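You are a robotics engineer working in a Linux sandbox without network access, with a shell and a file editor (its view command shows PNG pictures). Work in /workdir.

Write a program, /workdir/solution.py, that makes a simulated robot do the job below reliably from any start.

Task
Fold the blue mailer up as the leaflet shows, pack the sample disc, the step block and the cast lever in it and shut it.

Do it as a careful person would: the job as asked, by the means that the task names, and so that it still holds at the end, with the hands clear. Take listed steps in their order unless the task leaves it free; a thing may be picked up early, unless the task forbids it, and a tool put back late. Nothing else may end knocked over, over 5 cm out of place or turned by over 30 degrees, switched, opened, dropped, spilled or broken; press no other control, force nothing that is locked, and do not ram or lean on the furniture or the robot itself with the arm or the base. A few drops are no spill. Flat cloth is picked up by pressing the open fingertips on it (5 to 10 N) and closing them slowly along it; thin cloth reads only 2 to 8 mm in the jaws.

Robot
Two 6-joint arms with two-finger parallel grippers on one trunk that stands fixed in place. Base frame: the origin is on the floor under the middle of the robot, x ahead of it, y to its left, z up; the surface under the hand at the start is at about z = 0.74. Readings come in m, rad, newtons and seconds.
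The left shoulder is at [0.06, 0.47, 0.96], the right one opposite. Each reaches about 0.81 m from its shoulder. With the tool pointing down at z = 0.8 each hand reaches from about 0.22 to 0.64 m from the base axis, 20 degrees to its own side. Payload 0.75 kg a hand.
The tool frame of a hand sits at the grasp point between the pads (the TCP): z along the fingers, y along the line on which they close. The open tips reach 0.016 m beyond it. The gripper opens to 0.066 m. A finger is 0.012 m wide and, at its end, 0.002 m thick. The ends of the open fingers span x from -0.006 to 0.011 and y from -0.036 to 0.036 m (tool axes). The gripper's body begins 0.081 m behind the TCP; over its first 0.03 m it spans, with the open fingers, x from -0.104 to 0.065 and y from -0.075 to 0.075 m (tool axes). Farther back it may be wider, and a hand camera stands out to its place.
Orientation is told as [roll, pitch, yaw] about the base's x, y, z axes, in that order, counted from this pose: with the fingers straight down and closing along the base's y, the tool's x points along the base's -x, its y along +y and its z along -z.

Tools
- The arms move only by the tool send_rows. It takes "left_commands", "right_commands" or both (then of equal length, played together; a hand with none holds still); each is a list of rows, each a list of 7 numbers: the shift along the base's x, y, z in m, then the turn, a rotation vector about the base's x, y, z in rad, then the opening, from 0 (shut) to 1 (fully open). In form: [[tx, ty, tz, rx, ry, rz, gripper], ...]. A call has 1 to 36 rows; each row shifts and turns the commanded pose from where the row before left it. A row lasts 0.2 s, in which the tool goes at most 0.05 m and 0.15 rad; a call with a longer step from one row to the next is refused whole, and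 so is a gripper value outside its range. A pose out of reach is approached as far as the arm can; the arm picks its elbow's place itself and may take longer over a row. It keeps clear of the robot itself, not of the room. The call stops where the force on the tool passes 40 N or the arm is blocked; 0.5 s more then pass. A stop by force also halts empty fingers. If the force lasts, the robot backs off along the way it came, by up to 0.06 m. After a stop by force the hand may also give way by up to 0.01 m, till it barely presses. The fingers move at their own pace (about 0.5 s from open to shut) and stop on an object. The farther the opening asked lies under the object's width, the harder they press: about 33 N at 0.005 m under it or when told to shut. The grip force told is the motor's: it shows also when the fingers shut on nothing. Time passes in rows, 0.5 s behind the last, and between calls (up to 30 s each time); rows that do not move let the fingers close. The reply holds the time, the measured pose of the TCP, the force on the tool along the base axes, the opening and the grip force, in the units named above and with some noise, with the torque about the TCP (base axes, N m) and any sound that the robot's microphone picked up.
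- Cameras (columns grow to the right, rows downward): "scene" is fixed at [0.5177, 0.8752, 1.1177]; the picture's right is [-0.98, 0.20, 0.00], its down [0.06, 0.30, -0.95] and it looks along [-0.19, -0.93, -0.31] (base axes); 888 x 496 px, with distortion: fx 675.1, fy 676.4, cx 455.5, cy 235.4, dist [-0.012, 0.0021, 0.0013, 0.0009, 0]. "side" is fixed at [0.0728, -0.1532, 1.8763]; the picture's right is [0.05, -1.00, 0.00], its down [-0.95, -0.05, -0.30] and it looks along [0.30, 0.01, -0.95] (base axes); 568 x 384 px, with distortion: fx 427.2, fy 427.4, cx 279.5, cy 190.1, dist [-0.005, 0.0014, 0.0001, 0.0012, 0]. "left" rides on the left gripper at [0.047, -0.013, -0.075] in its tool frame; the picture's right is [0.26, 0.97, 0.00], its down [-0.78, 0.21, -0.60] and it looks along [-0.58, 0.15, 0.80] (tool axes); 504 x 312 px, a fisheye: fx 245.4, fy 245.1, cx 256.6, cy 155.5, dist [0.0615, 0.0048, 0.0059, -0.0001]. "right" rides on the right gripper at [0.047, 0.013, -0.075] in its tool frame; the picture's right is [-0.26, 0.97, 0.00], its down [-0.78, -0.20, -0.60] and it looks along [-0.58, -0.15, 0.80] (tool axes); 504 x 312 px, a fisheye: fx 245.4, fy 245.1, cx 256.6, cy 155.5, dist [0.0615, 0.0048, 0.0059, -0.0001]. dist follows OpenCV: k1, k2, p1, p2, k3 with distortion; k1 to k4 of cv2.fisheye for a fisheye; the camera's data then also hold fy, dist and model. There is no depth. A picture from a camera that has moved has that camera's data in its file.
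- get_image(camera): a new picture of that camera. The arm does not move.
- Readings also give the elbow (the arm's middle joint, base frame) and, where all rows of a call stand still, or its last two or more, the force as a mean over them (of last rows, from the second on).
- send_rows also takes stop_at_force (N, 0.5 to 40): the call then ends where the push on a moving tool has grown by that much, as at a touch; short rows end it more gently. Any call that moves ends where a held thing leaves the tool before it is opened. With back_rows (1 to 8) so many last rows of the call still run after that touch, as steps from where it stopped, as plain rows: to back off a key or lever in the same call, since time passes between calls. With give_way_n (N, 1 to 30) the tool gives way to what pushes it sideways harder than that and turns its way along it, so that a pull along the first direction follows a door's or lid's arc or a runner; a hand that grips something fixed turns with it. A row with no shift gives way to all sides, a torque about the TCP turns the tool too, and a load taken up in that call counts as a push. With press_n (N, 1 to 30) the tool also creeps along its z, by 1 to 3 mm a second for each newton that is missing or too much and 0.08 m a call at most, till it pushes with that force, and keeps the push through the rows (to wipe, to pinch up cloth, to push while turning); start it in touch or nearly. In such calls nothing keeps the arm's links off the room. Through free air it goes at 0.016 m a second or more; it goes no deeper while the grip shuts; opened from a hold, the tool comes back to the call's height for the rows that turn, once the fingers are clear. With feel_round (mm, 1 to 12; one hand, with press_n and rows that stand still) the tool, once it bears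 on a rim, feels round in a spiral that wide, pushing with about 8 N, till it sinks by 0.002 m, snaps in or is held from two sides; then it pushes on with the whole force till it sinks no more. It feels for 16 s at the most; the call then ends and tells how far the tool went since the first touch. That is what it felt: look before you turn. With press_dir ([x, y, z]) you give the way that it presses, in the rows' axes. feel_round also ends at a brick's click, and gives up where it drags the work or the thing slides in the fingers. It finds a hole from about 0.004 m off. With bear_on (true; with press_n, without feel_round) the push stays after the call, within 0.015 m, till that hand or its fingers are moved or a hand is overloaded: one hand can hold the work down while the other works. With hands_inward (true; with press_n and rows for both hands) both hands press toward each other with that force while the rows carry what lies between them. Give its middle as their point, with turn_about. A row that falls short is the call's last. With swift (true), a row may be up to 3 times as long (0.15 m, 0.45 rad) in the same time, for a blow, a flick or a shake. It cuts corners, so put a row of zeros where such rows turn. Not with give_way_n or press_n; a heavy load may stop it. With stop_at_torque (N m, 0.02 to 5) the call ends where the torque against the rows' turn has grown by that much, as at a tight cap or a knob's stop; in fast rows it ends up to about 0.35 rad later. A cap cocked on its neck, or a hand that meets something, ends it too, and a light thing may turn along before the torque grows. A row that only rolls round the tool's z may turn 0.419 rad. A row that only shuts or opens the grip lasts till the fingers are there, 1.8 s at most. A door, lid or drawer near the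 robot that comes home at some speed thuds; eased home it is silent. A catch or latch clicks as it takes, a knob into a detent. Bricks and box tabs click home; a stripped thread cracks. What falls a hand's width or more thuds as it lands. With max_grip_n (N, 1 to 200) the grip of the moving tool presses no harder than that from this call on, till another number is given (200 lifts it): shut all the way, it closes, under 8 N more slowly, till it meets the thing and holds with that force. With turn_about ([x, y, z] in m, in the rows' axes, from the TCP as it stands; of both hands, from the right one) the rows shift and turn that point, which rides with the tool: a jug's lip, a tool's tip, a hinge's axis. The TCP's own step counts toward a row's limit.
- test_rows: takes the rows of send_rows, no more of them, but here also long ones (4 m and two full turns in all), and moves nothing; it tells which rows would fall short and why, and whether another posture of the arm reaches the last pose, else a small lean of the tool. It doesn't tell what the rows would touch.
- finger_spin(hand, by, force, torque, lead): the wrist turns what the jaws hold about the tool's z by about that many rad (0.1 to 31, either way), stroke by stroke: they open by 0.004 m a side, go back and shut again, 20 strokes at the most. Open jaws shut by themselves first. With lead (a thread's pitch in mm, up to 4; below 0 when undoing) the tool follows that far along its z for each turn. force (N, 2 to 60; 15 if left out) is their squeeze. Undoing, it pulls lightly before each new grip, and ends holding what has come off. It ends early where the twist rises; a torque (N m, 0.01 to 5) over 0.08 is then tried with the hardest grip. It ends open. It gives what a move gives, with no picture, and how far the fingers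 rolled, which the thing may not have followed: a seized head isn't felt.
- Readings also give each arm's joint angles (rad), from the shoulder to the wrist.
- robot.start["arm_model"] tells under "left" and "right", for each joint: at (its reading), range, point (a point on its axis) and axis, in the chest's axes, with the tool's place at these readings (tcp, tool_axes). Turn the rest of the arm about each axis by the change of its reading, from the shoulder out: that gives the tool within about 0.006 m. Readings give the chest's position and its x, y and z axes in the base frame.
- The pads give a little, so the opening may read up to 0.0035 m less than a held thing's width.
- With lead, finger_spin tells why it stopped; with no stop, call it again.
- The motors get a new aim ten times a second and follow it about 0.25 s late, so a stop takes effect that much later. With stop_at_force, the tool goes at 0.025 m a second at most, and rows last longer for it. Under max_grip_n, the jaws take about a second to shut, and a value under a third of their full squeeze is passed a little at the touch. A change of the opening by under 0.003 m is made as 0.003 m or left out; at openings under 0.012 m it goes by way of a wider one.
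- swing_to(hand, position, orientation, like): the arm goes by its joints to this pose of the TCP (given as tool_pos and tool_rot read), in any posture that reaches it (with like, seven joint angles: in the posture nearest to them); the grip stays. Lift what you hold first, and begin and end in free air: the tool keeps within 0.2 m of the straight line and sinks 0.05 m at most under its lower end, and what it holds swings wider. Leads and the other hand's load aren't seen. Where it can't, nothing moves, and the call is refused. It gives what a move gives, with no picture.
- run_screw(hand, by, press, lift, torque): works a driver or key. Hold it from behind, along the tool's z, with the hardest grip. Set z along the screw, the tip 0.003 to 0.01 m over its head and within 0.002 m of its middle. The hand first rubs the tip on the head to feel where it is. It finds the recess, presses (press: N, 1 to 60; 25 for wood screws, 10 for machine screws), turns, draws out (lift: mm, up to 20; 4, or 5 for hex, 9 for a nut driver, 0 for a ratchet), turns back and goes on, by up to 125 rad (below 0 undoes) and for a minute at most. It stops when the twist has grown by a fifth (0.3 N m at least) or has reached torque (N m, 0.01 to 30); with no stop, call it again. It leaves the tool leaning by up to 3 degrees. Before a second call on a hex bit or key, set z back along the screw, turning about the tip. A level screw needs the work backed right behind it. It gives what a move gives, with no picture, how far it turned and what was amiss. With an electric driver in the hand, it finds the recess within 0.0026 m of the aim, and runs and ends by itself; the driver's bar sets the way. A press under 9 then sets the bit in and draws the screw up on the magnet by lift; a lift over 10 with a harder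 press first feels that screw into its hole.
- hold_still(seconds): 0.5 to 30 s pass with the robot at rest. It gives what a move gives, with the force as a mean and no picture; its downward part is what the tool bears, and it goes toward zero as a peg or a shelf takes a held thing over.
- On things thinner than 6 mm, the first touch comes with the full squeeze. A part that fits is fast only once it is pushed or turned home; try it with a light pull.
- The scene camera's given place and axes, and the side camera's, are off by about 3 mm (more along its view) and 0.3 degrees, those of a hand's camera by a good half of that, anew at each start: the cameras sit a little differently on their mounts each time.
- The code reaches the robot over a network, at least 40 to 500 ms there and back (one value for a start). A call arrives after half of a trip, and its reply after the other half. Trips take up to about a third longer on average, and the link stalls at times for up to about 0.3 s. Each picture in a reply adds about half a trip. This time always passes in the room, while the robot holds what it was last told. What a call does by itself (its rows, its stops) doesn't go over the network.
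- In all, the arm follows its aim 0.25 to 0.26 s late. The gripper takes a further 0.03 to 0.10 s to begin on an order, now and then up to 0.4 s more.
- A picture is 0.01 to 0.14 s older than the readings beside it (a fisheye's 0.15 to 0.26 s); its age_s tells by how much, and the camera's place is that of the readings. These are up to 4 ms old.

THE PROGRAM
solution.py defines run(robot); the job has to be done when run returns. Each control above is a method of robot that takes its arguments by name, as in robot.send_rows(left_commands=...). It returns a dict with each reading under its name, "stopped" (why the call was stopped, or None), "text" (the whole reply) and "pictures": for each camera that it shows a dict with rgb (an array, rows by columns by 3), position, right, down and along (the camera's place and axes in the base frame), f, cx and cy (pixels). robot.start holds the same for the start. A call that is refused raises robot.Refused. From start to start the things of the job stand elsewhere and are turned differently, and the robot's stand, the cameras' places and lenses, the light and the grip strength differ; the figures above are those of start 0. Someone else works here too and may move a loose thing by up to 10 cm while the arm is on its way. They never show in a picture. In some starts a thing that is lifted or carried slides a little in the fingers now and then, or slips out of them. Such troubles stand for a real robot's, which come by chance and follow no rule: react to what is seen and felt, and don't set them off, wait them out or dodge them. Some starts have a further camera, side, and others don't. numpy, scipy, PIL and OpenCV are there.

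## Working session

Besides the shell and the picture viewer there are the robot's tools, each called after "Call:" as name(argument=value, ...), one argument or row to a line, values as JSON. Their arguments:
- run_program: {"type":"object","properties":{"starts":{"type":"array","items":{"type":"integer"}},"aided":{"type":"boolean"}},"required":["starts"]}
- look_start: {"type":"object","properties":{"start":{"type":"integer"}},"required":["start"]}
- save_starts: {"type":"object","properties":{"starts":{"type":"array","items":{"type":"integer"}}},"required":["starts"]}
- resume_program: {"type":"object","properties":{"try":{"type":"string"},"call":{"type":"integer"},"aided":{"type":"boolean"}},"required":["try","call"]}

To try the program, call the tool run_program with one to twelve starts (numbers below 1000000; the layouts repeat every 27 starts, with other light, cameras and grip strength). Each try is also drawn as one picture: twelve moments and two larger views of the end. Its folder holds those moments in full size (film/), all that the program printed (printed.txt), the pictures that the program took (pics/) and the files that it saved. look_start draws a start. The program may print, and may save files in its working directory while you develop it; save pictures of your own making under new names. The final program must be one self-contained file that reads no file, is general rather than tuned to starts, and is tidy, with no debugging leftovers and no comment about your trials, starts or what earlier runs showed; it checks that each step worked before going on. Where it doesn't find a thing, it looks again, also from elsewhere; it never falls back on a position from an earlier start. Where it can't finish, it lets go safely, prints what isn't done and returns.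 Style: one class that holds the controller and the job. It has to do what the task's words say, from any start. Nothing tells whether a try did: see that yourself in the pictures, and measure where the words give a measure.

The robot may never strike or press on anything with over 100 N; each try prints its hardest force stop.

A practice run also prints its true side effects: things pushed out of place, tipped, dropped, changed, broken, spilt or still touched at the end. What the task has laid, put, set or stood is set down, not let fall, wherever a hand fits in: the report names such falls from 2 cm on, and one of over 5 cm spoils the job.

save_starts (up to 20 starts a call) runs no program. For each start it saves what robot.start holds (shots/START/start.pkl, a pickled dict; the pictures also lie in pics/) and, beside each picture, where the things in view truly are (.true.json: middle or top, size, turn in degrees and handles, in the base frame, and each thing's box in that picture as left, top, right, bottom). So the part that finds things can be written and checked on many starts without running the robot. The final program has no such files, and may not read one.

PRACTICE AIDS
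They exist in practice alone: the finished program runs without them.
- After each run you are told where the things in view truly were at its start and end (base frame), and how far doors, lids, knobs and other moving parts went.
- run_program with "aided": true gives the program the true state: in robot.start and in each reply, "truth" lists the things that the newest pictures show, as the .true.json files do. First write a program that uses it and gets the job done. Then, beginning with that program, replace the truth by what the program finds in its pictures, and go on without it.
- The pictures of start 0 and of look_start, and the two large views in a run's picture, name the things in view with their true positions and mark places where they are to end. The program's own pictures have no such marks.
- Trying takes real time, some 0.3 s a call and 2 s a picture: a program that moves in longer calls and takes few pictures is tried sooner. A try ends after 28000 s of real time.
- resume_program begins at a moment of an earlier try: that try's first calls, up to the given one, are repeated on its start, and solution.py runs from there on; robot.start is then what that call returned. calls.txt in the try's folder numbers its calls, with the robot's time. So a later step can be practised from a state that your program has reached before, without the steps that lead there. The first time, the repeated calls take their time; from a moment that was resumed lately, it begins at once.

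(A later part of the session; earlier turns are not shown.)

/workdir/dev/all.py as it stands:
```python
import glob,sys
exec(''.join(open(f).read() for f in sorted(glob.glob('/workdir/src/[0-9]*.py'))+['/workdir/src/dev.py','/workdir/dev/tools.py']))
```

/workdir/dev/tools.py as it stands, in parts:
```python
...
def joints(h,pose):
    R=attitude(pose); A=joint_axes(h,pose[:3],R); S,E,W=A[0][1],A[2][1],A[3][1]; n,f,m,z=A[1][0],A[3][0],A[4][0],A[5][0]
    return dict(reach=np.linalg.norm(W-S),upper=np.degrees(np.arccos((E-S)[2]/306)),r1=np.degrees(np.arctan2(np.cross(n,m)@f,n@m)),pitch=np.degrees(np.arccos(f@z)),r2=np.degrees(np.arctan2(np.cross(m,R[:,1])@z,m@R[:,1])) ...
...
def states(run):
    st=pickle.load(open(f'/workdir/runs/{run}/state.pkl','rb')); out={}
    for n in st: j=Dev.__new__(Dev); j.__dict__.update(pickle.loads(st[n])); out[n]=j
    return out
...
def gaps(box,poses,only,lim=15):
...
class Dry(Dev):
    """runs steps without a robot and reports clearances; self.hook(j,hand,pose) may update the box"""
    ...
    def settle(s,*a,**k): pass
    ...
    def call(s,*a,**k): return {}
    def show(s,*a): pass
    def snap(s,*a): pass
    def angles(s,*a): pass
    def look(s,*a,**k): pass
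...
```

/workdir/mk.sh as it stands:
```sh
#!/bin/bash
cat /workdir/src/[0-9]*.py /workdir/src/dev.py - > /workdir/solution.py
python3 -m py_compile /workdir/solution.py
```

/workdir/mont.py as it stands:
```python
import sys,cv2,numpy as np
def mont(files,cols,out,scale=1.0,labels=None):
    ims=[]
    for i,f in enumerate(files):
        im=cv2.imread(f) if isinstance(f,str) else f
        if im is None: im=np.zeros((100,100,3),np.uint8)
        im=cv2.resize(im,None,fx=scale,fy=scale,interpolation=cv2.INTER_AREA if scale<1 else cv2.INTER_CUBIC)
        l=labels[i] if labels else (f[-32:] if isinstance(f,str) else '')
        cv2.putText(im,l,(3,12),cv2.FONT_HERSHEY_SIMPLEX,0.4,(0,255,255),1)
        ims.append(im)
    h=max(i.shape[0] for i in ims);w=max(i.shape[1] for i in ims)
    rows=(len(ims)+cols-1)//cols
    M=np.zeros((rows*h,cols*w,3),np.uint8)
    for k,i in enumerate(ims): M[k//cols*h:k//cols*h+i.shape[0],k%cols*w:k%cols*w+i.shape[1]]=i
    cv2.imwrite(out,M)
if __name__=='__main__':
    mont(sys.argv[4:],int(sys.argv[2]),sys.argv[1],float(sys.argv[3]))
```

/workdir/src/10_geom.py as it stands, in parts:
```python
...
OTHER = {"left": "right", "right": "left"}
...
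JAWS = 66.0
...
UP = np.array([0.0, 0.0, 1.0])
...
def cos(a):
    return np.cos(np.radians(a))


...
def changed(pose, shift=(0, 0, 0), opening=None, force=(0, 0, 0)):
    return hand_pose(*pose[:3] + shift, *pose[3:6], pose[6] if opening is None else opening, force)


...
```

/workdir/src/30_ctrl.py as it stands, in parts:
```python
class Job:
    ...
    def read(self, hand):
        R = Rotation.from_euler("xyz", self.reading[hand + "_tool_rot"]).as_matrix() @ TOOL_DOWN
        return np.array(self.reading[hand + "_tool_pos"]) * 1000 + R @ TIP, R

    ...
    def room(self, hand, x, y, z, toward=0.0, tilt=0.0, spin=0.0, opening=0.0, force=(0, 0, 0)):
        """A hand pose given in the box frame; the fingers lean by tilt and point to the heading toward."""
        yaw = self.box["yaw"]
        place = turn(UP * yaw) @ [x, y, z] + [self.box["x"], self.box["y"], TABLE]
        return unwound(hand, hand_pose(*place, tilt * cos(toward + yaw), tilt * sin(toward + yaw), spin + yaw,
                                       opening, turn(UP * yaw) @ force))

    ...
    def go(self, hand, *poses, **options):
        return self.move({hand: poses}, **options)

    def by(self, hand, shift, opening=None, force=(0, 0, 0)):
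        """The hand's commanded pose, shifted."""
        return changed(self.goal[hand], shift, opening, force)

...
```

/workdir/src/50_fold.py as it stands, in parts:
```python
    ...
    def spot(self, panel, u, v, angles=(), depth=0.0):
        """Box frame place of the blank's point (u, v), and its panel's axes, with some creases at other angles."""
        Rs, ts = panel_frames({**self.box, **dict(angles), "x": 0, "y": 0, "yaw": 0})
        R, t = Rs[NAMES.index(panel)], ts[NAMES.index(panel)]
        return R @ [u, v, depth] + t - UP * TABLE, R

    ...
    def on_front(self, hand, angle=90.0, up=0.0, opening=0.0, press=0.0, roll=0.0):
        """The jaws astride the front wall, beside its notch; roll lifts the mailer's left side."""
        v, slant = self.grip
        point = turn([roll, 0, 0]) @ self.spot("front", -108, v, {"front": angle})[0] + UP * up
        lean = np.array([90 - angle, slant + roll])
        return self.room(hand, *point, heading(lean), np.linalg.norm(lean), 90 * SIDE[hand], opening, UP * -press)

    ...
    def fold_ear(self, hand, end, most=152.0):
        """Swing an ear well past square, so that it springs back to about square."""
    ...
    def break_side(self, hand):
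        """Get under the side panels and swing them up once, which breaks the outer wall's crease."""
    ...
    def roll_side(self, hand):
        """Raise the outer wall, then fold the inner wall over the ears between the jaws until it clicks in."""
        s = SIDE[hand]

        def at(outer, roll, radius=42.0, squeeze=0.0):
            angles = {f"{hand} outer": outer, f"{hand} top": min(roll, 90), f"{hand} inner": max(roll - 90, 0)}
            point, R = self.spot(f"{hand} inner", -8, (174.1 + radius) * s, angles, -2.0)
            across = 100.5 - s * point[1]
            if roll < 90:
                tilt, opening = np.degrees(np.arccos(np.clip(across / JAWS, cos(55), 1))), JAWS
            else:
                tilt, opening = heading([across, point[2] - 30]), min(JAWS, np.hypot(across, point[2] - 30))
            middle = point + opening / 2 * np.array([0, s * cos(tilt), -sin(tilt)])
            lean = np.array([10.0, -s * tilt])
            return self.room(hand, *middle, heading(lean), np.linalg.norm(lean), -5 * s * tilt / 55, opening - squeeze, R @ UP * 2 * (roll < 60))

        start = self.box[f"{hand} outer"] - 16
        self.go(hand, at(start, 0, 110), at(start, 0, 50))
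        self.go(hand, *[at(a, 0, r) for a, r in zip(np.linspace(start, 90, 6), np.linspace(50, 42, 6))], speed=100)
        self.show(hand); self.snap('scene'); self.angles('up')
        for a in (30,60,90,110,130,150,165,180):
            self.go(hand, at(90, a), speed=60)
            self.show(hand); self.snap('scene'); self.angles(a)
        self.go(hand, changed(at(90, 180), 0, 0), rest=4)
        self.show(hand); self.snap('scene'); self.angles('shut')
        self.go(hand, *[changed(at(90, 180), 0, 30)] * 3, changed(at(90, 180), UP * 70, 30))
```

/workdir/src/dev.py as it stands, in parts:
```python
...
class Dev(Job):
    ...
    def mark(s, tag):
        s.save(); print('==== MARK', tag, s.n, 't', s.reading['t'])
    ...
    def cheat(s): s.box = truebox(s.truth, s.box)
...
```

Call:
resume_program(
  try="053_start20",
  call=272,
  aided=true,
)

```text
start 20: the program ran to its end; ended at 477 s after 28 calls; force stops 1, the hardest at 40 N; side effects: labbox left inner is still touched; labbox right back ear is still touched; labbox left side is still touched; picture: runs/054_start20/film.png
truly, at the start (base frame, m): blue mailer middle [0.325, 0.051, 0.741], turned -93.0 degrees; sample disc middle [0.596, 0.25, 0.748], turned -76.0 degrees; blue mailer inside top [0.329, 0.051, 0.743], turned -93.0 degrees; step block middle [0.46, 0.274, 0.748], turned 102.0 degrees; cast lever middle [0.391, -0.224, 0.748], turned -147.0 degrees; blue mailer left inner wall middle [0.335, 0.259, 0.741], turned to 0.0 degrees (shut 90.0, open 0.0); blue mailer left wall top middle [0.333, 0.221, 0.741], turned to 0.0 degrees (shut 90.0, open 0.0); blue mailer left back ear middle [0.425, 0.168, 0.741], turned to 0.0 degrees (shut 90.0, open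 0.0); blue mailer left outer wall middle [0.331, 0.184, 0.741], turned to 0.0 degrees (shut 90.0, open 0.0); blue mailer left lid wing middle [0.521, 0.154, 0.741], turned to 0.0 degrees (shut 90.0, open 0.0); blue mailer right outer wall middle [0.318, -0.082, 0.741], turned to 0.0 degrees (shut 90.0, open 0.0); blue mailer right front ear middle [0.224, -0.067, 0.741], turned to -0.0 degrees (shut 90.0, open 0.0); blue mailer right wall top middle [0.316, -0.12, 0.741], turned to 0.0 degrees (shut 90.0, open 0.0); blue mailer right inner wall middle [0.314, -0.157, 0.741], turned to 0.0 degrees (shut 90.0, open 0.0); blue mailer left front ear middle [0.236, 0.178, 0.741], turned to -0.0 degrees (shut 90.0, open 0.0); blue mailer right back ear middle [0.413, -0.076, 0.741], turned to 0.0 degrees (shut 90.0, open 0.0)
truly, at the end (base frame, m): blue mailer middle [0.365, 0.01, 0.744], turned -106.0 degrees; sample disc middle [0.563, 0.426, 0.748], turned -76.0 degrees; blue mailer inside top [0.368, 0.009, 0.746], turned -106.0 degrees; step block middle [0.626, 0.34, 0.748], turned 100.0 degrees; cast lever middle [0.367, -0.402, 0.748], turned -148.0 degrees; blue mailer left front ear middle [0.357, 0.11, 0.781], turned to 89.7 degrees (shut 90.0, open 0.0); blue mailer right back ear middle [0.387, -0.125, 0.774], turned to 8.1 degrees (shut 90.0, open 0.0); blue mailer left outer wall middle [0.392, 0.104, 0.781], turned to 90.1 degrees (shut 90.0, open 0.0); blue mailer left inner wall middle [0.388, 0.091, 0.786], turned to 113.6 degrees (shut 90.0, open 0.0); blue mailer left wall top middle [0.391, 0.1, 0.818], turned to 53.7 degrees (shut 90.0, open 0.0); blue mailer left back ear middle [0.425, 0.091, 0.781], turned to 89.7 degrees (shut 90.0, open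 0.0); blue mailer right lid wing middle [0.417, -0.126, 0.866], turned to 1.0 degrees (shut 90.0, open 0.0); blue mailer right outer wall middle [0.328, -0.118, 0.741], turned to 1.5 degrees (shut 90.0, open 0.0); blue mailer front wall middle [0.304, 0.027, 0.778], turned to 87.4 degrees (shut 90.0, open 0.0); blue mailer right wall top middle [0.317, -0.154, 0.742], turned to 0.6 degrees (shut 90.0, open 0.0); blue mailer right inner wall middle [0.307, -0.19, 0.742], turned to 0.5 degrees (shut 90.0, open 0.0)
truly, parts that move: blue mailer left inner wall turns from 90 (shut) to 0 (open) degrees: 0 at the start, 0 to 122 on the way, 113.6 at the end; blue mailer left wall top turns from 90 (shut) to 0 (open) degrees: 0 at the start, 0 to 67.4 on the way, 53.7 at the end; blue mailer left back ear turns from 90 (shut) to 0 (open) degrees: 0 at the start, 0 to 99.8 on the way, 89.7 at the end; blue mailer left outer wall turns from 90 (shut) to 0 (open) degrees: 0 at the start, 0 to 90.6 on the way, 90.1 at the end; blue mailer left lid wing turns from 90 (shut) to 0 (open) degrees: 0 at the start, 0 to 0.4 on the way, 0.4 at the end; blue mailer right outer wall turns from 90 (shut) to 0 (open) degrees: 0 at the start, 0 to 1.5 on the way, 1.5 at the end; blue mailer right front ear turns from 90 (shut) to 0 (open) degrees: -0 at the start, -17 to -0 on the way, -17 at the end; blue mailer right wall top turns from 90 (shut) to 0 (open) degrees: 0 at the start, 0 to 0.7 on the way, 0.6 at the end
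resumed; hands differ by [0.1 0.2 0. ] [ 0.2 -0.1 -0.3]
278 look TRUE (367,-4,-11.0) front=87 back=82 lid=-21 LO=90 LT=60 LI=120 LBE=90 LFE=90 RBE=-27 RFE=-17 tilt 0
279  r at [  89.3 -108.8   63.7] err [17.3 -0.8 11.7] F [ -5.7  -1.  -12.9] w 0.0
280 look TRUE (367,-4,-11.0) front=87 back=82 lid=-21 LO=90 LT=60 LI=120 LBE=90 LFE=90 RBE=-17 RFE=-17 tilt 0
281  r at [  85.6 -109.9   64.3] err [19.6 -1.9 12.3] F [ -6.7  -2.5 -12.3] w 0.0
282 look TRUE (367,-4,-11.0) front=87 back=82 lid=-21 LO=90 LT=60 LI=120 LBE=90 LFE=90 RBE=-10 RFE=-17 RW=2 tilt 0
283  r at [  82.  -110.8   64.6] err [21.  -2.8 12.6] F [ -7.3  -1.1 -13.6] w 0.0
284 look TRUE (367,-4,-11.0) front=87 back=82 lid=-21 LO=90 LT=60 LI=120 LBE=90 LFE=90 RBE=-3 RFE=-17 RW=3 tilt 0
285  r at [  79.  -111.    65.1] err [23.  -3.  13.1] F [ -7.6  -0.7 -12.8] w 0.0
286 look TRUE (367,-4,-11.0) front=87 back=82 lid=-21 LO=90 LT=60 LI=120 LBE=90 LFE=90 RBE=5 RFE=-17 RW=4 tilt 0
287  l at [-19.6 100.5  26.2] err [-1.5 -0.8 -2.9] F [ 2.1 -0.5 -2.3] w 16.2
288 look TRUE (367,-4,-11.0) front=87 back=84 lid=-21 LO=90 LT=59 LI=119 LBE=90 LFE=90 RBE=6 RFE=-17 RW=3 tilt 0
289  l at [-19.6 101.3  25.6] err [-1.5 -0.  -3.5] F [ 0.2  0.5 -3.9] w 11.4
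290 look TRUE (367,-2,-12.0) front=87 back=84 lid=-21 LO=90 LT=61 LI=119 LBE=90 LFE=90 RBE=6 RFE=-17 RW=3 tilt 0
291  l at [-20.7  99.   25.6] err [-1.3 -0.  -3.5] F [ 2.2 -0.8 -5.6] w 10.6
292 look TRUE (367,-2,-12.0) front=87 back=84 lid=-21 LO=90 LT=61 LI=119 LBE=90 LFE=90 RBE=7 RFE=-17 RW=3 tilt 0
293  l at [-20.7  98.8  25.4] err [-1.3 -0.2 -3.7] F [  0.1  -0.1 -15.7] w 10.6
294 look TRUE (367,-2,-12.0) front=87 back=84 lid=-21 LO=90 LT=61 LI=119 LBE=90 LFE=90 RBE=7 RFE=-17 RW=3 tilt 0
295  l at [-20.7  98.9  25.3] err [-1.3 -0.1 -3.9] F [ -0.2   2.  -21.4] w 10.6
296 look TRUE (367,-2,-12.0) front=87 back=84 lid=-21 LO=90 LT=61 LI=119 LBE=90 LFE=90 RBE=8 RFE=-17 RW=4 tilt 0
297  l at [-20.7  98.9  25.1] err [-1.3 -0.1 -4.1] F [ -0.2   0.3 -28.4] w 10.6
298 look TRUE (367,-2,-12.0) front=87 back=84 lid=-21 LO=90 LT=62 LI=118 LBE=90 LFE=90 RBE=8 RFE=-17 RW=4 tilt 0
300 look TRUE (365,10,-16.0) front=87 back=84 lid=-21 LO=90 LT=54 LI=114 LBE=90 LFE=90 RO=2 RBE=8 RFE=-17 tilt 2
```

```bash
cd /workdir && cat > t1.py <<'EOF'
exec(open('/workdir/dev/all.py').read())
S=states('053_start20'); j=Dry(360,4,-10,front=87,back=78,lid=-20,LBE=92,LFE=98,LO=39,RBE=-22,RFE=-17); j.grip=(-40,14); j.goal=S[251].goal; j.lim=12
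def at(b,l,d=-8,dy=0):
    p,R=j.spot('left wing',200,130,{'back':b,'lid':l},d); return j.room('left',*p+[0,dy,0],-90,58,180)
j.go('left',j.room('left',60,330,130,-90,58,180),at(78,-20,-35,70),at(78,-20,-30),at(97,-5))
EOF
python3 t1.py | cut -c1-150
./mk.sh <<'EOF'
def run(robot):
    j=Dev(robot,('053_start20',251)); j.cheat()
    def at(b,l,d=-8,dy=0):
        p,R=j.spot('left wing',200,130,{'back':b,'lid':l},d); return j.room('left',*p+[0,dy,0],-90,58,180)
    j.go('left',j.room('left',60,330,130,-90,58,180),at(78,-20,-35,70),at(78,-20,-30)); j.settle('left')
    j.go('left',at(88,-12),at(97,-5),speed=60); j.look(); j.call('hold_still',seconds=20); j.look()
    j.go('left',at(88,-12),at(78,-20,-30),at(78,-20,-35,70),speed=40); j.look()
    j.go('left',j.room('left',60,330,130,-90,58,180)); j.look(); j.mark('upright')
EOF
```

```text
l [ 60 330 130]  
l [142 200 109]  
l [138 130 112]  f/LW:0
l [ 59 130 140]  f/LW:-10
```

Call:
resume_program(
  try="053_start20",
  call=251,
  aided=true,
)

```text
start 20: the program ran to its end; ended at 456 s after 12 calls; force stops 0; side effects: labbox front is still touched; picture: runs/055_start20/film.png
truly, at the start (base frame, m): blue mailer middle [0.325, 0.051, 0.741], turned -93.0 degrees; sample disc middle [0.596, 0.25, 0.748], turned -76.0 degrees; blue mailer inside top [0.329, 0.051, 0.743], turned -93.0 degrees; step block middle [0.46, 0.274, 0.748], turned 102.0 degrees; cast lever middle [0.391, -0.224, 0.748], turned -147.0 degrees; blue mailer left inner wall middle [0.335, 0.259, 0.741], turned to 0.0 degrees (shut 90.0, open 0.0); blue mailer left wall top middle [0.333, 0.221, 0.741], turned to 0.0 degrees (shut 90.0, open 0.0); blue mailer left back ear middle [0.425, 0.168, 0.741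], turned to 0.0 degrees (shut 90.0, open 0.0); blue mailer left outer wall middle [0.331, 0.184, 0.741], turned to 0.0 degrees (shut 90.0, open 0.0); blue mailer left lid wing middle [0.521, 0.154, 0.741], turned to 0.0 degrees (shut 90.0, open 0.0); blue mailer right outer wall middle [0.318, -0.082, 0.741], turned to 0.0 degrees (shut 90.0, open 0.0); blue mailer right front ear middle [0.224, -0.067, 0.741], turned to -0.0 degrees (shut 90.0, open 0.0); blue mailer right wall top middle [0.316, -0.12, 0.741], turned to 0.0 degrees (shut 90.0, open 0.0); blue mailer right inner wall middle [0.314, -0.157, 0.741], turned to 0.0 degrees (shut 90.0, open 0.0); blue mailer left front ear middle [0.236, 0.178, 0.741], turned to -0.0 degrees (shut 90.0, open 0.0); blue mailer right back ear middle [0.413, -0.076, 0.741], turned to 0.0 degrees (shut 90.0, open 0.0)
truly, at the end (base frame, m): blue mailer middle [0.359, 0.003, 0.742], turned -102.0 degrees; sample disc middle [0.563, 0.426, 0.748], turned -76.0 degrees; blue mailer inside top [0.363, 0.002, 0.743], turned -102.0 degrees; step block middle [0.626, 0.34, 0.748], turned 100.0 degrees; cast lever middle [0.367, -0.402, 0.748], turned -148.0 degrees; blue mailer front wall middle [0.297, 0.016, 0.776], turned to 86.7 degrees (shut 90.0, open 0.0); blue mailer right front ear middle [0.265, -0.101, 0.774], turned to -17.0 degrees (shut 90.0, open 0.0); blue mailer right outer wall middle [0.332, -0.127, 0.742], turned to 0.7 degrees (shut 90.0, open 0.0); blue mailer back wall middle [0.421, -0.01, 0.776], turned to 87.2 degrees (shut 90.0, open 0.0); blue mailer left front ear middle [0.343, 0.1, 0.776], turned to 97.9 degrees (shut 90.0, open 0.0); blue mailer right wall top middle [0.325, -0.164, 0.742],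 turned to 0.7 degrees (shut 90.0, open 0.0); blue mailer right back ear middle [0.407, -0.13, 0.774], turned to -22.5 degrees (shut 90.0, open 0.0); blue mailer lid middle [0.444, -0.014, 0.866], turned to -18.2 degrees (shut 90.0, open 0.0); blue mailer left back ear middle [0.413, 0.088, 0.776], turned to 91.5 degrees (shut 90.0, open 0.0); blue mailer right lid wing middle [0.421, -0.125, 0.867], turned to 0.7 degrees (shut 90.0, open 0.0); blue mailer left inner wall middle [0.397, 0.182, 0.812], turned to 1.1 degrees (shut 90.0, open 0.0)
truly, parts that move: blue mailer left inner wall turns from 90 (shut) to 0 (open) degrees: 0 at the start, 0 to 1.3 on the way, 1.1 at the end; blue mailer left wall top turns from 90 (shut) to 0 (open) degrees: 0 at the start, 0 to 1.3 on the way, 1.1 at the end; blue mailer left back ear turns from 90 (shut) to 0 (open) degrees: 0 at the start, 0 to 91.8 on the way, 91.5 at the end; blue mailer left outer wall turns from 90 (shut) to 0 (open) degrees: 0 at the start, 0 to 39.8 on the way, 39.1 at the end; blue mailer left lid wing turns from 90 (shut) to 0 (open) degrees: 0 at the start, 0 to 9.1 on the way, 1.5 at the end; blue mailer right outer wall turns from 90 (shut) to 0 (open) degrees: 0 at the start, 0 to 1.6 on the way, 0.7 at the end; blue mailer right front ear turns from 90 (shut) to 0 (open) degrees: -0 at the start, -17 to -0 on the way, -17 at the end; blue mailer right wall top turns from 90 (shut) to 0 (open) degrees: 0 at the start, 0 to 0.7 on the way, 0.7 at the end
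resumed; hands differ by [0.1 0.2 0. ] [ 0.1  0.2 -0.3]
257 look TRUE (359,3,-11.0) front=92 back=92 lid=-10 LO=39 LBE=92 LFE=98 LW=9 RO=2 RBE=-22 RFE=-17 tilt 6
259 look TRUE (359,3,-12.0) front=92 back=92 lid=-10 LO=39 LBE=92 LFE=98 LW=9 RO=2 RBE=-22 RFE=-17 tilt 7
261 look TRUE (360,3,-12.0) front=87 back=87 lid=-18 LO=39 LBE=92 LFE=98 LW=2 RBE=-22 RFE=-17 tilt 0
263 look TRUE (359,3,-12.0) front=87 back=87 lid=-18 LO=39 LBE=92 LFE=98 LW=2 RBE=-22 RFE=-17 tilt 0
==== MARK upright 263 t 455.5
```

```bash
cd /workdir && python3 - <<'EOF'
s=open('src/50_fold.py').read()
s=s.replace("""                tilt, opening = np.degrees(np.arccos(np.clip(across / JAWS, cos(55), 1))), JAWS
""","""                tilt, opening = np.degrees(np.arccos(np.clip(across / JAWS, cos(55), 1))), min(JAWS, max(point[2] - 25, 0))
                opening = JAWS if outer > 60 else opening
""")
open('src/50_fold.py','w').write(s)
EOF
./mk.sh <<'EOF'
def run(robot):
    j=Dev(robot,('055_start20',263)); j.cheat(); j.go('right',j.on_front('right',press=7)); j.look()
    j.roll_side('left'); j.look(); j.mark('rolled')
EOF
```

```text
(no output)
```

Call:
resume_program(
  try="055_start20",
  call=263,
  aided=true,
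)

```text
start 20: the program ran to its end; ended at 485 s after 25 calls; force stops 0; side effects: labbox front is still touched; picture: runs/056_start20/film.png
truly, at the start (base frame, m): blue mailer middle [0.325, 0.051, 0.741], turned -93.0 degrees; sample disc middle [0.596, 0.25, 0.748], turned -76.0 degrees; blue mailer inside top [0.329, 0.051, 0.743], turned -93.0 degrees; step block middle [0.46, 0.274, 0.748], turned 102.0 degrees; cast lever middle [0.391, -0.224, 0.748], turned -147.0 degrees; blue mailer left inner wall middle [0.335, 0.259, 0.741], turned to 0.0 degrees (shut 90.0, open 0.0); blue mailer left wall top middle [0.333, 0.221, 0.741], turned to 0.0 degrees (shut 90.0, open 0.0); blue mailer left back ear middle [0.425, 0.168, 0.741], turned to 0.0 degrees (shut 90.0, open 0.0); blue mailer left outer wall middle [0.331, 0.184, 0.741], turned to 0.0 degrees (shut 90.0, open 0.0); blue mailer left lid wing middle [0.521, 0.154, 0.741], turned to 0.0 degrees (shut 90.0, open 0.0); blue mailer right outer wall middle [0.318, -0.082, 0.741], turned to 0.0 degrees (shut 90.0, open 0.0); blue mailer right front ear middle [0.224, -0.067, 0.741], turned to -0.0 degrees (shut 90.0, open 0.0); blue mailer right wall top middle [0.316, -0.12, 0.741], turned to 0.0 degrees (shut 90.0, open 0.0); blue mailer right inner wall middle [0.314, -0.157, 0.741], turned to 0.0 degrees (shut 90.0, open 0.0); blue mailer left front ear middle [0.236, 0.178, 0.741], turned to -0.0 degrees (shut 90.0, open 0.0); blue mailer right back ear middle [0.413, -0.076, 0.741], turned to 0.0 degrees (shut 90.0, open 0.0)
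truly, at the end (base frame, m): blue mailer middle [0.353, 0.004, 0.741], turned -98.0 degrees; sample disc middle [0.563, 0.426, 0.748], turned -76.0 degrees; blue mailer inside top [0.357, 0.003, 0.743], turned -98.0 degrees; step block middle [0.626, 0.34, 0.748], turned 100.0 degrees; cast lever middle [0.367, -0.402, 0.748], turned -148.0 degrees; blue mailer left inner wall middle [0.369, 0.114, 0.822], turned to 35.1 degrees (shut 90.0, open 0.0); blue mailer front wall middle [0.291, 0.013, 0.776], turned to 88.3 degrees (shut 90.0, open 0.0); blue mailer left wall top middle [0.373, 0.142, 0.799], turned to 56.6 degrees (shut 90.0, open 0.0); blue mailer right front ear middle [0.265, -0.106, 0.774], turned to -17.1 degrees (shut 90.0, open 0.0); blue mailer left front ear middle [0.332, 0.103, 0.775], turned to 89.3 degrees (shut 90.0, open 0.0); blue mailer left back ear middle [0.402, 0.093, 0.776], turned to 88.9 degrees (shut 90.0, open 0.0); blue mailer left lid wing middle [0.457, 0.102, 0.866], turned to 1.4 degrees (shut 90.0, open 0.0); blue mailer left outer wall middle [0.37, 0.122, 0.769], turned to 51.5 degrees (shut 90.0, open 0.0); blue mailer right outer wall middle [0.333, -0.128, 0.742], turned to 0.3 degrees (shut 90.0, open 0.0); blue mailer lid middle [0.441, -0.009, 0.866], turned to -18.9 degrees (shut 90.0, open 0.0); blue mailer back wall middle [0.416, -0.006, 0.776], turned to 86.1 degrees (shut 90.0, open 0.0)
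truly, parts that move: blue mailer left inner wall turns from 90 (shut) to 0 (open) degrees: 0 at the start, 0 to 65.1 on the way, 35.1 at the end; blue mailer left wall top turns from 90 (shut) to 0 (open) degrees: 0 at the start, 0 to 99.3 on the way, 56.6 at the end; blue mailer left back ear turns from 90 (shut) to 0 (open) degrees: 0 at the start, 0 to 92.8 on the way, 88.9 at the end; blue mailer left outer wall turns from 90 (shut) to 0 (open) degrees: 0 at the start, 0 to 90.5 on the way, 51.5 at the end; blue mailer left lid wing turns from 90 (shut) to 0 (open) degrees: 0 at the start, 0 to 9.1 on the way, 1.4 at the end; blue mailer right outer wall turns from 90 (shut) to 0 (open) degrees: 0 at the start, 0 to 1.6 on the way, 0.3 at the end; blue mailer right front ear turns from 90 (shut) to 0 (open) degrees: -0 at the start, -17.1 to -0 on the way, -17.1 at the end; blue mailer right wall top turns from 90 (shut) to 0 (open) degrees: 0 at the start, 0 to 0.7 on the way, 0.7 at the end
resumed; hands differ by [-0.7  0.  -0. ] [-0.   0.  -0.2]
265 look TRUE (354,4,-9.0) front=88 back=87 lid=-18 LO=39 LBE=92 LFE=98 LW=2 RBE=-22 RFE=-17 tilt 0
267  l at [-11.  116.9 100.5] err [-3.  -2.3  8.4] F [ 2.9 -1.1 -1.7] w 66.0
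268 up TRUE (354,4,-9.0) front=88 back=87 lid=-18 LO=90 LT=4 LI=3 LBE=92 LFE=98 RBE=-22 RFE=-17 tilt 0
269  l at [-10.7  94.8  93.7] err [-2.7  0.3  7.1] F [ 2.9 -2.9 -1.7] w 66.0
270 30 TRUE (354,4,-9.0) front=88 back=87 lid=-18 LO=90 LT=17 LI=13 LBE=92 LFE=98 RBE=-22 RFE=-17 tilt 0
271  l at [-9.6 79.  80.1] err [-1.6  0.3  8.4] F [ 3.3 -1.6 -3.5] w 66.0
272 60 TRUE (354,4,-9.0) front=88 back=87 lid=-18 LO=90 LT=42 LI=14 LBE=92 LFE=98 RBE=-22 RFE=-17 tilt 0
273  l at [-8.6 75.2 60.9] err [-0.6  0.4  9.7] F [ 1.6 -0.5 -3. ] w 66.0
274 90 TRUE (354,4,-9.0) front=88 back=87 lid=-18 LO=90 LT=70 LI=13 LBE=92 LFE=98 RBE=-22 RFE=-17 tilt 0
275  l at [-7.4 77.7 52.5] err [0.6 1.8 8.5] F [ 1.8 -2.  -4.2] w 56.8
276 110 TRUE (354,3,-9.0) front=88 back=86 lid=-19 LO=90 LT=89 LI=11 LBE=92 LFE=98 RBE=-22 RFE=-17 tilt 0
277  l at [-6.3 80.6 47.9] err [ 1.7  1.4 10.5] F [ 3.1 -2.8 -5.3] w 43.2
278 130 TRUE (354,3,-9.0) front=88 back=86 lid=-19 LO=90 LT=96 LI=20 LBE=93 LFE=98 RBE=-22 RFE=-17 tilt 0
279  l at [-5.2 86.  43.5] err [ 2.8  1.4 11. ] F [ 1.2 -0.9 -3.1] w 29.6
280 150 TRUE (354,3,-9.0) front=88 back=86 lid=-19 LO=90 LT=99 LI=38 LBE=91 LFE=94 RBE=-22 RFE=-17 tilt 0
281  l at [-5.6 89.6 41.1] err [ 2.4  0.1 11. ] F [ 1.2 -0.7 -2.5] w 21.2
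282 165 TRUE (354,2,-9.0) front=88 back=86 lid=-19 LO=90 LT=99 LI=58 LBE=90 LFE=93 RBE=-22 RFE=-17 tilt 0
283  l at [-6.2 91.6 42.7] err [ 1.8 -3.3 13.5] F [ 1.7 -1.2 -3.3] w 20.0
284 180 TRUE (354,2,-9.0) front=88 back=86 lid=-19 LO=90 LT=96 LI=64 LBE=90 LFE=92 RBE=-22 RFE=-17 tilt 0
285  l at [-6.2 91.6 42.7] err [ 1.8 -3.3 13.5] F [ 2.  -1.7 -5. ] w 20.0
286 shut TRUE (354,2,-9.0) front=88 back=86 lid=-19 LO=90 LT=96 LI=65 LBE=91 LFE=92 RBE=-22 RFE=-17 tilt 0
288 look TRUE (353,4,-8.0) front=88 back=86 lid=-19 LO=52 LT=57 LI=35 LBE=89 LFE=89 RBE=-22 RFE=-17 tilt 0
==== MARK rolled 288 t 485.0
```

```bash
cd /workdir && python3 - <<'EOF'
s=open('src/50_fold.py').read()
a=s.index("        start = self.box[f\"{hand} outer\"] - 16")
s=s[:a]+'''        start, holder = self.box[f"{hand} outer"] - 16, OTHER[hand]
        self.go(hand, at(start, 0, 110), at(start, 0, 50))
        self.settle(hand)
        self.go(hand, *[at(a, 0, r) for a, r in zip(np.linspace(start, 90, 6), np.linspace(50, 42, 6))], speed=100)
        self.go(holder, self.on_front(holder, 77, press=7))
        self.show(hand); self.snap('scene'); self.angles('up')
        for a in (30,60,90,110,130,150,165,180):
            self.go(hand, at(90, a), speed=60)
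            if a > 80: self.show(hand); self.snap('scene'); self.angles(a)
        self.go(hand, changed(at(90, 180), 0, 0), rest=4)
        self.show(hand); self.snap('scene'); self.angles('shut')
        self.go(hand, self.by(hand, 0, 13), rest=2); self.show(hand); self.snap('scene'); self.angles('eased')
        self.go(holder, self.on_front(holder, 90, press=7)); self.snap('scene'); self.angles('front up')
        for w in (0,13,16,19):
            self.go(hand, self.by(hand, 0, w), rest=2); self.show(hand); self.snap('scene'); self.angles(w)
        self.go(hand, *[changed(at(90, 180), 0, 30)] * 3, changed(at(90, 180), UP * 70, 30))
'''
open('src/50_fold.py','w').write(s)
EOF
./mk.sh <<'EOF'
def run(robot):
    j=Dev(robot,('056_start20',265)); j.cheat()
    j.roll_side('left'); j.look(); j.mark('rolled')
EOF
```

```text
(no output)
```

Call:
resume_program(
  try="056_start20",
  call=265,
  aided=true,
)

```text
start 20: the program ran to its end; ended at 504 s after 36 calls; force stops 0; side effects: labbox front is still touched; picture: runs/057_start20/film.png
truly, at the start (base frame, m): blue mailer middle [0.325, 0.051, 0.741], turned -93.0 degrees; sample disc middle [0.596, 0.25, 0.748], turned -76.0 degrees; blue mailer inside top [0.329, 0.051, 0.743], turned -93.0 degrees; step block middle [0.46, 0.274, 0.748], turned 102.0 degrees; cast lever middle [0.391, -0.224, 0.748], turned -147.0 degrees; blue mailer left inner wall middle [0.335, 0.259, 0.741], turned to 0.0 degrees (shut 90.0, open 0.0); blue mailer left wall top middle [0.333, 0.221, 0.741], turned to 0.0 degrees (shut 90.0, open 0.0); blue mailer left back ear middle [0.425, 0.168, 0.741], turned to 0.0 degrees (shut 90.0, open 0.0); blue mailer left outer wall middle [0.331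, 0.184, 0.741], turned to 0.0 degrees (shut 90.0, open 0.0); blue mailer left lid wing middle [0.521, 0.154, 0.741], turned to 0.0 degrees (shut 90.0, open 0.0); blue mailer right outer wall middle [0.318, -0.082, 0.741], turned to 0.0 degrees (shut 90.0, open 0.0); blue mailer right front ear middle [0.224, -0.067, 0.741], turned to -0.0 degrees (shut 90.0, open 0.0); blue mailer right wall top middle [0.316, -0.12, 0.741], turned to 0.0 degrees (shut 90.0, open 0.0); blue mailer right inner wall middle [0.314, -0.157, 0.741], turned to 0.0 degrees (shut 90.0, open 0.0); blue mailer left front ear middle [0.236, 0.178, 0.741], turned to -0.0 degrees (shut 90.0, open 0.0); blue mailer right back ear middle [0.413, -0.076, 0.741], turned to 0.0 degrees (shut 90.0, open 0.0)
truly, at the end (base frame, m): blue mailer middle [0.371, -0.017, 0.747], turned -106.0 degrees; sample disc middle [0.563, 0.426, 0.748], turned -76.0 degrees; blue mailer inside top [0.375, -0.018, 0.749], turned -106.0 degrees; step block middle [0.626, 0.34, 0.748], turned 100.0 degrees; cast lever middle [0.367, -0.402, 0.748], turned -148.0 degrees; blue mailer left inner wall middle [0.4, 0.084, 0.826], turned to 68.9 degrees (shut 90.0, open 0.0); blue mailer front wall middle [0.312, -0.002, 0.781], turned to 90.4 degrees (shut 90.0, open 0.0); blue mailer left wall top middle [0.409, 0.116, 0.813], turned to 38.2 degrees (shut 90.0, open 0.0); blue mailer left front ear middle [0.364, 0.082, 0.785], turned to 89.5 degrees (shut 90.0, open 0.0); blue mailer right front ear middle [0.269, -0.115, 0.773], turned to -21.9 degrees (shut 90.0, open 0.0); blue mailer left outer wall middle [0.404, 0.097, 0.781], turned to 51.3 degrees (shut 90.0, open 0.0); blue mailer left back ear middle [0.434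, 0.063, 0.789], turned to 87.4 degrees (shut 90.0, open 0.0); blue mailer right outer wall middle [0.335, -0.145, 0.742], turned to 3.2 degrees (shut 90.0, open 0.0); blue mailer left lid wing middle [0.479, 0.054, 0.883], turned to 43.9 degrees (shut 90.0, open 0.0); blue mailer back wall middle [0.434, -0.037, 0.782], turned to 82.4 degrees (shut 90.0, open 0.0); blue mailer right wall top middle [0.325, -0.182, 0.742], turned to 0.7 degrees (shut 90.0, open 0.0)
truly, parts that move: blue mailer left inner wall turns from 90 (shut) to 0 (open) degrees: 0 at the start, 0 to 115.2 on the way, 68.9 at the end; blue mailer left wall top turns from 90 (shut) to 0 (open) degrees: 0 at the start, 0 to 78.8 on the way, 38.2 at the end; blue mailer left back ear turns from 90 (shut) to 0 (open) degrees: 0 at the start, 0 to 104.9 on the way, 87.4 at the end; blue mailer left outer wall turns from 90 (shut) to 0 (open) degrees: 0 at the start, 0 to 91.8 on the way, 51.3 at the end; blue mailer left lid wing turns from 90 (shut) to 0 (open) degrees: 0 at the start, -27.1 to 77.8 on the way, 43.9 at the end; blue mailer right outer wall turns from 90 (shut) to 0 (open) degrees: 0 at the start, 0 to 4.8 on the way, 3.2 at the end; blue mailer right front ear turns from 90 (shut) to 0 (open) degrees: -0 at the start, -21.9 to -0 on the way, -21.9 at the end; blue mailer right wall top turns from 90 (shut) to 0 (open) degrees: 0 at the start, 0 to 0.8 on the way, 0.7 at the end
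=-22 RFE=-17 tilt 0
276  l at [  9.3 104.2  40.2] err [17.3 28.3 -3.8] F [  5.4 -11.4  -4.1] w 58.0
277 110 TRUE (365,10,24.0) front=83 back=91 lid=-29 LO=86 LT=72 LI=53 LBE=92 LFE=89 LW=-20 RBE=-22 RFE=-17 tilt 0
278  l at [ 13.6 108.7  38. ] err [21.6 29.5  0.6] F [  3.7 -11.7  -5.6] w 45.4
279 130 TRUE (372,6,20.0) front=83 back=91 lid=-24 LO=88 LT=71 LI=84 LBE=92 LFE=89 LW=-5 RBE=-22 RFE=-17 tilt 1
280  l at [ 21.4 113.4  40.4] err [29.4 28.8  7.9] F [  2.4 -12.5  -8.8] w 36.4
281 150 TRUE (378,3,17.0) front=83 back=91 lid=-21 LO=89 LT=70 LI=96 LBE=90 LFE=89 LW=5 RO=2 RBE=-22 RFE=-17 tilt 2
282  l at [ 27.4 116.1  44.6] err [35.4 26.5 14.5] F [  0.1 -11.7 -13.9] w 33.4
283 165 TRUE (381,2,15.0) front=83 back=91 lid=-19 LO=90 LT=71 LI=103 LBE=90 LFE=90 LW=14 RO=3 RBE=-22 RFE=-17 tilt 3
   # 284 ['stopped in row 2 (left hand): the arm was blocked; the commanded pose is now the measured one']
284  l at [ 32.  113.3  52. ] err [0. 0. 0.] F [ 0.   3.6 -2. ] w 24.0
285 180 TRUE (385,3,19.0) front=83 back=83 lid=-28 LO=90 LT=69 LI=109 LBE=90 LFE=90 LW=54 RO=3 RBE=-22 RFE=-22 tilt 4
286  l at [ 13.8 112.5  38.4] err [21.8 17.6  9.2] F [-0.3 -6.6 -8.1] w 14.4
287 shut TRUE (375,3,22.0) front=83 back=83 lid=-32 LO=90 LT=70 LI=110 LBE=90 LFE=90 LW=75 RO=2 RBE=-22 RFE=-22 tilt 2
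288  l at [ 10.5 112.1  35.6] err [18.5 17.1  6.5] F [ 0.6 -7.4 -7.2] w 17.6
289 eased TRUE (374,2,23.0) front=83 back=83 lid=-33 LO=90 LT=69 LI=111 LBE=90 LFE=90 LW=78 RBE=-22 RFE=-22 tilt 1
291 front up TRUE (347,6,8.0) front=86 back=83 lid=-34 LO=90 LT=66 LI=114 LBE=90 LFE=90 LW=78 RBE=-22 RFE=-22 tilt 0
292  l at [  8.2 108.5  34. ] err [16.2 13.6  4.8] F [-5.4 -3.1 -4.9] w 14.0
293 0 TRUE (347,5,8.0) front=86 back=83 lid=-34 LO=90 LT=65 LI=115 LBE=90 LFE=90 LW=78 RBE=-22 RFE=-22 tilt 0
294  l at [  8.4 108.6  33.9] err [16.4 13.7  4.8] F [-4.2 -3.4 -3.6] w 14.6
295 13 TRUE (347,5,8.0) front=86 back=83 lid=-34 LO=90 LT=65 LI=115 LBE=90 LFE=90 LW=78 RBE=-22 RFE=-22 tilt 0
296  l at [-9.3 90.2 32.1] err [-1.3 -4.8  2.9] F [-0.6  1.2 -1.1] w 16.4
297 16 TRUE (358,-7,-7.0) front=89 back=83 lid=-34 LO=90 LT=65 LI=115 LBE=90 LFE=90 LW=44 RBE=-22 RFE=-22 tilt 1
298  l at [-8.7 90.4 31.6] err [-0.7 -4.5  2.4] F [-2.1  3.3 -1.4] w 19.8
299 19 TRUE (359,-9,-9.0) front=89 back=83 lid=-34 LO=90 LT=65 LI=114 LBE=90 LFE=90 LW=44 RBE=-22 RFE=-22 tilt 1
301 look TRUE (371,-17,-16.0) front=90 back=82 lid=-34 LO=51 LT=38 LI=69 LBE=87 LFE=90 LW=44 RO=3 RBE=-22 RFE=-22 tilt 3
==== MARK rolled 301 t 503.8
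```

```bash
cd /workdir && head -14 runs/057_start20/printed.txt | cut -c1-200; python3 - <<'EOF'
import cv2,numpy as np,glob
fs=sorted(glob.glob('/workdir/runs/057_start20/p2*_scene.png'))[:4]
ims=[cv2.imread(f)[60:400,250:700] for f in fs]; print(fs)
cv2.imwrite('/workdir/v/a.png',np.vstack([np.hstack(ims[:2]),np.hstack(ims[2:])]))
EOF
```

```text
resumed; hands differ by [-0.1  0.   0. ] [ 0.  -0.2 -0.1]
   # 270 ['stopped in row 16 (right hand): the arm was blocked; the commanded pose is now the measured one']
270  l at [ -8.1 120.9  87.8] err [-0.1  1.6 -4.3] F [ 0.8 -1.  -2.1] w 66.0
271 up TRUE (355,20,26.0) front=82 back=82 lid=-22 LO=92 LT=20 LI=11 LBE=102 LFE=102 LW=-2 RBE=-22 RFE=-17 tilt 0
274  l at [ 23.8 109.8  57.1] err [31.8 35.   5.8] F [  3.9 -12.6  -6.3] w 66.0
275 90 TRUE (363,11,25.0) front=83 back=91 lid=-30 LO=90 LT=79 LI=13 LBE=93 LFE=98 LW=-27 RBE=-22 RFE=-17 tilt 0
276  l at [  9.3 104.2  40.2] err [17.3 28.3 -3.8] F [  5.4 -11.4  -4.1] w 58.0
277 110 TRUE (365,10,24.0) front=83 back=91 lid=-29 LO=86 LT=72 LI=53 LBE=92 LFE=89 LW=-20 RBE=-22 RFE=-17 tilt 0
278  l at [ 13.6 108.7  38. ] err [21.6 29.5  0.6] F [  3.7 -11.7  -5.6] w 45.4
279 130 TRUE (372,6,20.0) front=83 back=91 lid=-24 LO=88 LT=71 LI=84 LBE=92 LFE=89 LW=-5 RBE=-22 RFE=-17 tilt 1
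280  l at [ 21.4 113.4  40.4] err [29.4 28.8  7.9] F [  2.4 -12.5  -8.8] w 36.4
281 150 TRUE (378,3,17.0) front=83 back=91 lid=-21 LO=89 LT=70 LI=96 LBE=90 LFE=89 LW=5 RO=2 RBE=-22 RFE=-17 tilt 2
282  l at [ 27.4 116.1  44.6] err [35.4 26.5 14.5] F [  0.1 -11.7 -13.9] w 33.4
283 165 TRUE (381,2,15.0) front=83 back=91 lid=-19 LO=90 LT=71 LI=103 LBE=90 LFE=90 LW=14 RO=3 RBE=-22 RFE=-17 tilt 3
['/workdir/runs/057_start20/p271_scene.png', '/workdir/runs/057_start20/p275_scene.png', '/workdir/runs/057_start20/p277_scene.png', '/workdir/runs/057_start20/p279_scene.png']
```

View /workdir/v/a.png

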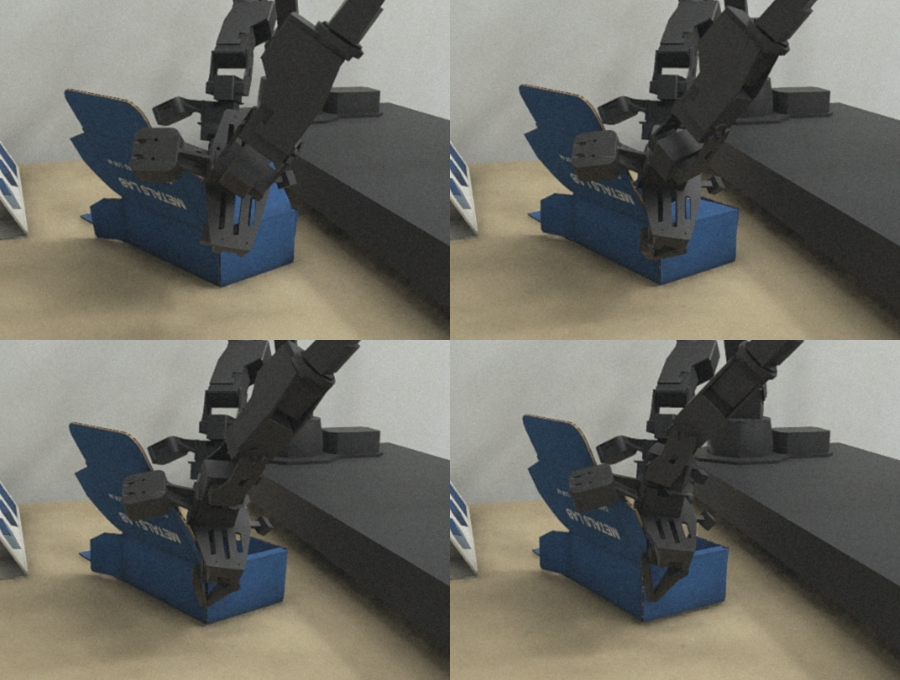

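```bash
cd /workdir && sed -i 's/np.linalg.norm(lean), 90 \* SIDE\[hand\], opening, UP \* -press)/np.linalg.norm(lean), self.grip_spin * SIDE[hand], opening, UP * -press)/' src/50_fold.py && cat >> dev/tools.py <<'EOF'
class Probe(Dry):
    """silent: worst joint margin and hand-hand / platform gap over the key poses"""
    def __init__(s,*a,**k): Dry.__init__(s,*a,**k); s.jm=(99,''); s.cl=(30,''); s.tag=''
    def move(s,paths,**o):
        for k in range(max(map(len,paths.values()))):
            old=dict(s.goal); s.goal.update({h:np.array(p[min(k,len(p)-1)],float) for h,p in paths.items()})
            for h in paths:
                j=joints(h,s.goal[h]); t=s.tag+h[0]
                s.jm=min(s.jm,((606-j['reach'])/3,t+'R'),(81-j['upper'],t+'u'),(j['pitch']-20,t+'p'),(178-abs(j['r2']),t+'r2'),(170-abs(j['r1']),t+'r1'))
                for kk,g in gaps(None,s.goal,h,s.cl[0]).items():
                    if 'table' not in kk: s.cl=min(s.cl,(g,t+':'+kk))
        return True
    def text(s): return 'joint %.0f %s  gap %.0f %s'%(*s.jm,*s.cl)
EOF
cat > t1.py <<'EOF'
exec(open('/workdir/dev/all.py').read())
import itertools,io,contextlib
for (x,y,yaw),(v,sl) in itertools.product([(360,0,0),(360,0,-10),(360,0,-20),(360,40,-15),(380,0,-10)],[(-40,14),(-55,8),(-55,14),(-65,8),(-65,0)]):
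    out=[]
    for op in ('hold','ears','side'):
        j=Probe(x,y,yaw,front=90,back=88,lid=-20,LO=40,LBE=-25,LFE=-25); j.grip=(v,sl); j.grip_spin=-90; j.goal['right']=j.on_front('right'); j.truth={'left inner wall':{'centre':0}}
        with contextlib.redirect_stdout(io.StringIO()):
            if op=='hold': j.go('right',j.on_front('right',90,90),j.on_front('right',76),j.on_front('right',90,20,roll=4.5))
            if op=='ears': j.tag='F'; j.fold_ear('left','front'); j.tag='B'; j.fold_ear('left','back')
            if op=='side': j.tag='S'; j.break_side('left'); j.tag='R'; j.roll_side('left')
        out.append(j.text())
    print((x,y,yaw),(v,sl),' | '.join(out))
EOF
time python3 t1.py
```

```text
(360, 0, 0) (-40, 14) joint 10 rp  gap 25 r:rail/plat | joint 10 Flp  gap 26 Fl:fish/O.d405 | joint -4 Rlp  gap -5 Rl:rail/O.d405
(360, 0, 0) (-55, 8) joint 17 rp  gap 28 r:rail/plat | joint 10 Flp  gap 24 Fl:fish/O.d405 | joint -4 Rlp  gap -5 Rl:rail/O.d405
(360, 0, 0) (-55, 14) joint 8 rp  gap 25 r:rail/plat | joint 10 Flp  gap 30  | joint -4 Rlp  gap -5 Rl:rail/O.d405
(360, 0, 0) (-65, 8) joint 16 rp  gap 28 r:rail/plat | joint 10 Flp  gap 29 Fl:fish/O.d405 | joint -4 Rlp  gap -5 Rl:rail/O.d405
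(360, 0, 0) (-65, 0) joint 27 rp  gap 30  | joint 10 Flp  gap 20 Fl:fish/O.d405 | joint -4 Rlp  gap -12 Rr:d405/O.wrist
(360, 0, -10) (-40, 14) joint 14 rp  gap 22 r:rail/plat | joint 14 Flp  gap 26 Fl:fish/O.d405 | joint 5 Rlp  gap -5 Rl:rail/O.d405
(360, 0, -10) (-55, 8) joint 22 rp  gap 25 r:rail/plat | joint 14 Flp  gap 24 Fl:fish/O.d405 | joint 5 Rlp  gap -5 Rl:rail/O.d405
(360, 0, -10) (-55, 14) joint 13 rp  gap 22 r:rail/plat | joint 14 Flp  gap 30  | joint 5 Rlp  gap -5 Rl:rail/O.d405
(360, 0, -10) (-65, 8) joint 21 rp  gap 25 r:rail/plat | joint 14 Flp  gap 29 Fl:fish/O.d405 | joint 5 Rlp  gap -5 Rl:rail/O.d405
(360, 0, -10) (-65, 0) joint 32 rp  gap 28 r:rail/plat | joint 14 Flp  gap 20 Fl:fish/O.d405 | joint 5 Rlp  gap -12 Rr:d405/O.wrist
(360, 0, -20) (-40, 14) joint 15 rp  gap 22 r:rail/plat | joint 6 Blu  gap 26 Fl:fish/O.d405 | joint 14 Rlp  gap -5 Rl:rail/O.d405
(360, 0, -20) (-55, 8) joint 22 rp  gap 25 r:rail/plat | joint 6 Blu  gap 24 Fl:fish/O.d405 | joint 14 Rlp  gap -5 Rl:rail/O.d405
(360, 0, -20) (-55, 14) joint 13 rp  gap 22 r:rail/plat | joint 6 Blu  gap 30  | joint 13 Srp  gap -5 Rl:rail/O.d405
(360, 0, -20) (-65, 8) joint 21 rp  gap 25 r:rail/plat | joint 6 Blu  gap 29 Fl:fish/O.d405 | joint 14 Rlp  gap -5 Rl:rail/O.d405
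(360, 0, -20) (-65, 0) joint 32 ru  gap 28 r:rail/plat | joint 6 Blu  gap 20 Fl:fish/O.d405 | joint 14 Rlp  gap -12 Rr:d405/O.wrist
(360, 40, -15) (-40, 14) joint 19 rp  gap 22 r:rail/plat | joint 14 Flp  gap 26 Fl:fish/O.d405 | joint 9 Rlp  gap -5 Rl:rail/O.d405
(360, 40, -15) (-55, 8) joint 27 rp  gap 25 r:rail/plat | joint 14 Flp  gap 24 Fl:fish/O.d405 | joint 9 Rlp  gap -5 Rl:rail/O.d405
(360, 40, -15) (-55, 14) joint 17 rp  gap 22 r:rail/plat | joint 14 Flp  gap 30  | joint 9 Rlp  gap -5 Rl:rail/O.d405
(360, 40, -15) (-65, 8) joint 25 rp  gap 25 r:rail/plat | joint 14 Flp  gap 29 Fl:fish/O.d405 | joint 9 Rlp  gap -5 Rl:rail/O.d405
(360, 40, -15) (-65, 0) joint 24 rR  gap 28 r:rail/plat | joint 14 Flp  gap 20 Fl:fish/O.d405 | joint 9 Rlp  gap -12 Rr:d405/O.wrist
(380, 0, -10) (-40, 14) joint 15 rp  gap 30  | joint 13 Blu  gap 26 Fl:fish/O.d405 | joint 7 Rlp  gap -5 Rl:rail/O.d405
(380, 0, -10) (-55, 8) joint 22 rp  gap 30  | joint 13 Blu  gap 24 Fl:fish/O.d405 | joint 7 Rlp  gap -5 Rl:rail/O.d405
(380, 0, -10) (-55, 14) joint 13 rp  gap 29 r:rail/plat | joint 13 Blu  gap 30  | joint 7 Rlp  gap -5 Rl:rail/O.d405
(380, 0, -10) (-65, 8) joint 21 rp  gap 30  | joint 13 Blu  gap 29 Fl:fish/O.d405 | joint 7 Rlp  gap -5 Rl:rail/O.d405
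(380, 0, -10) (-65, 0) joint 33 rp  gap 30  | joint 13 Blu  gap 20 Fl:fish/O.d405 | joint 7 Rlp  gap -12 Rr:d405/O.wrist
real	0m4.684s
user	0m4.787s
sys	0m0.052s
```

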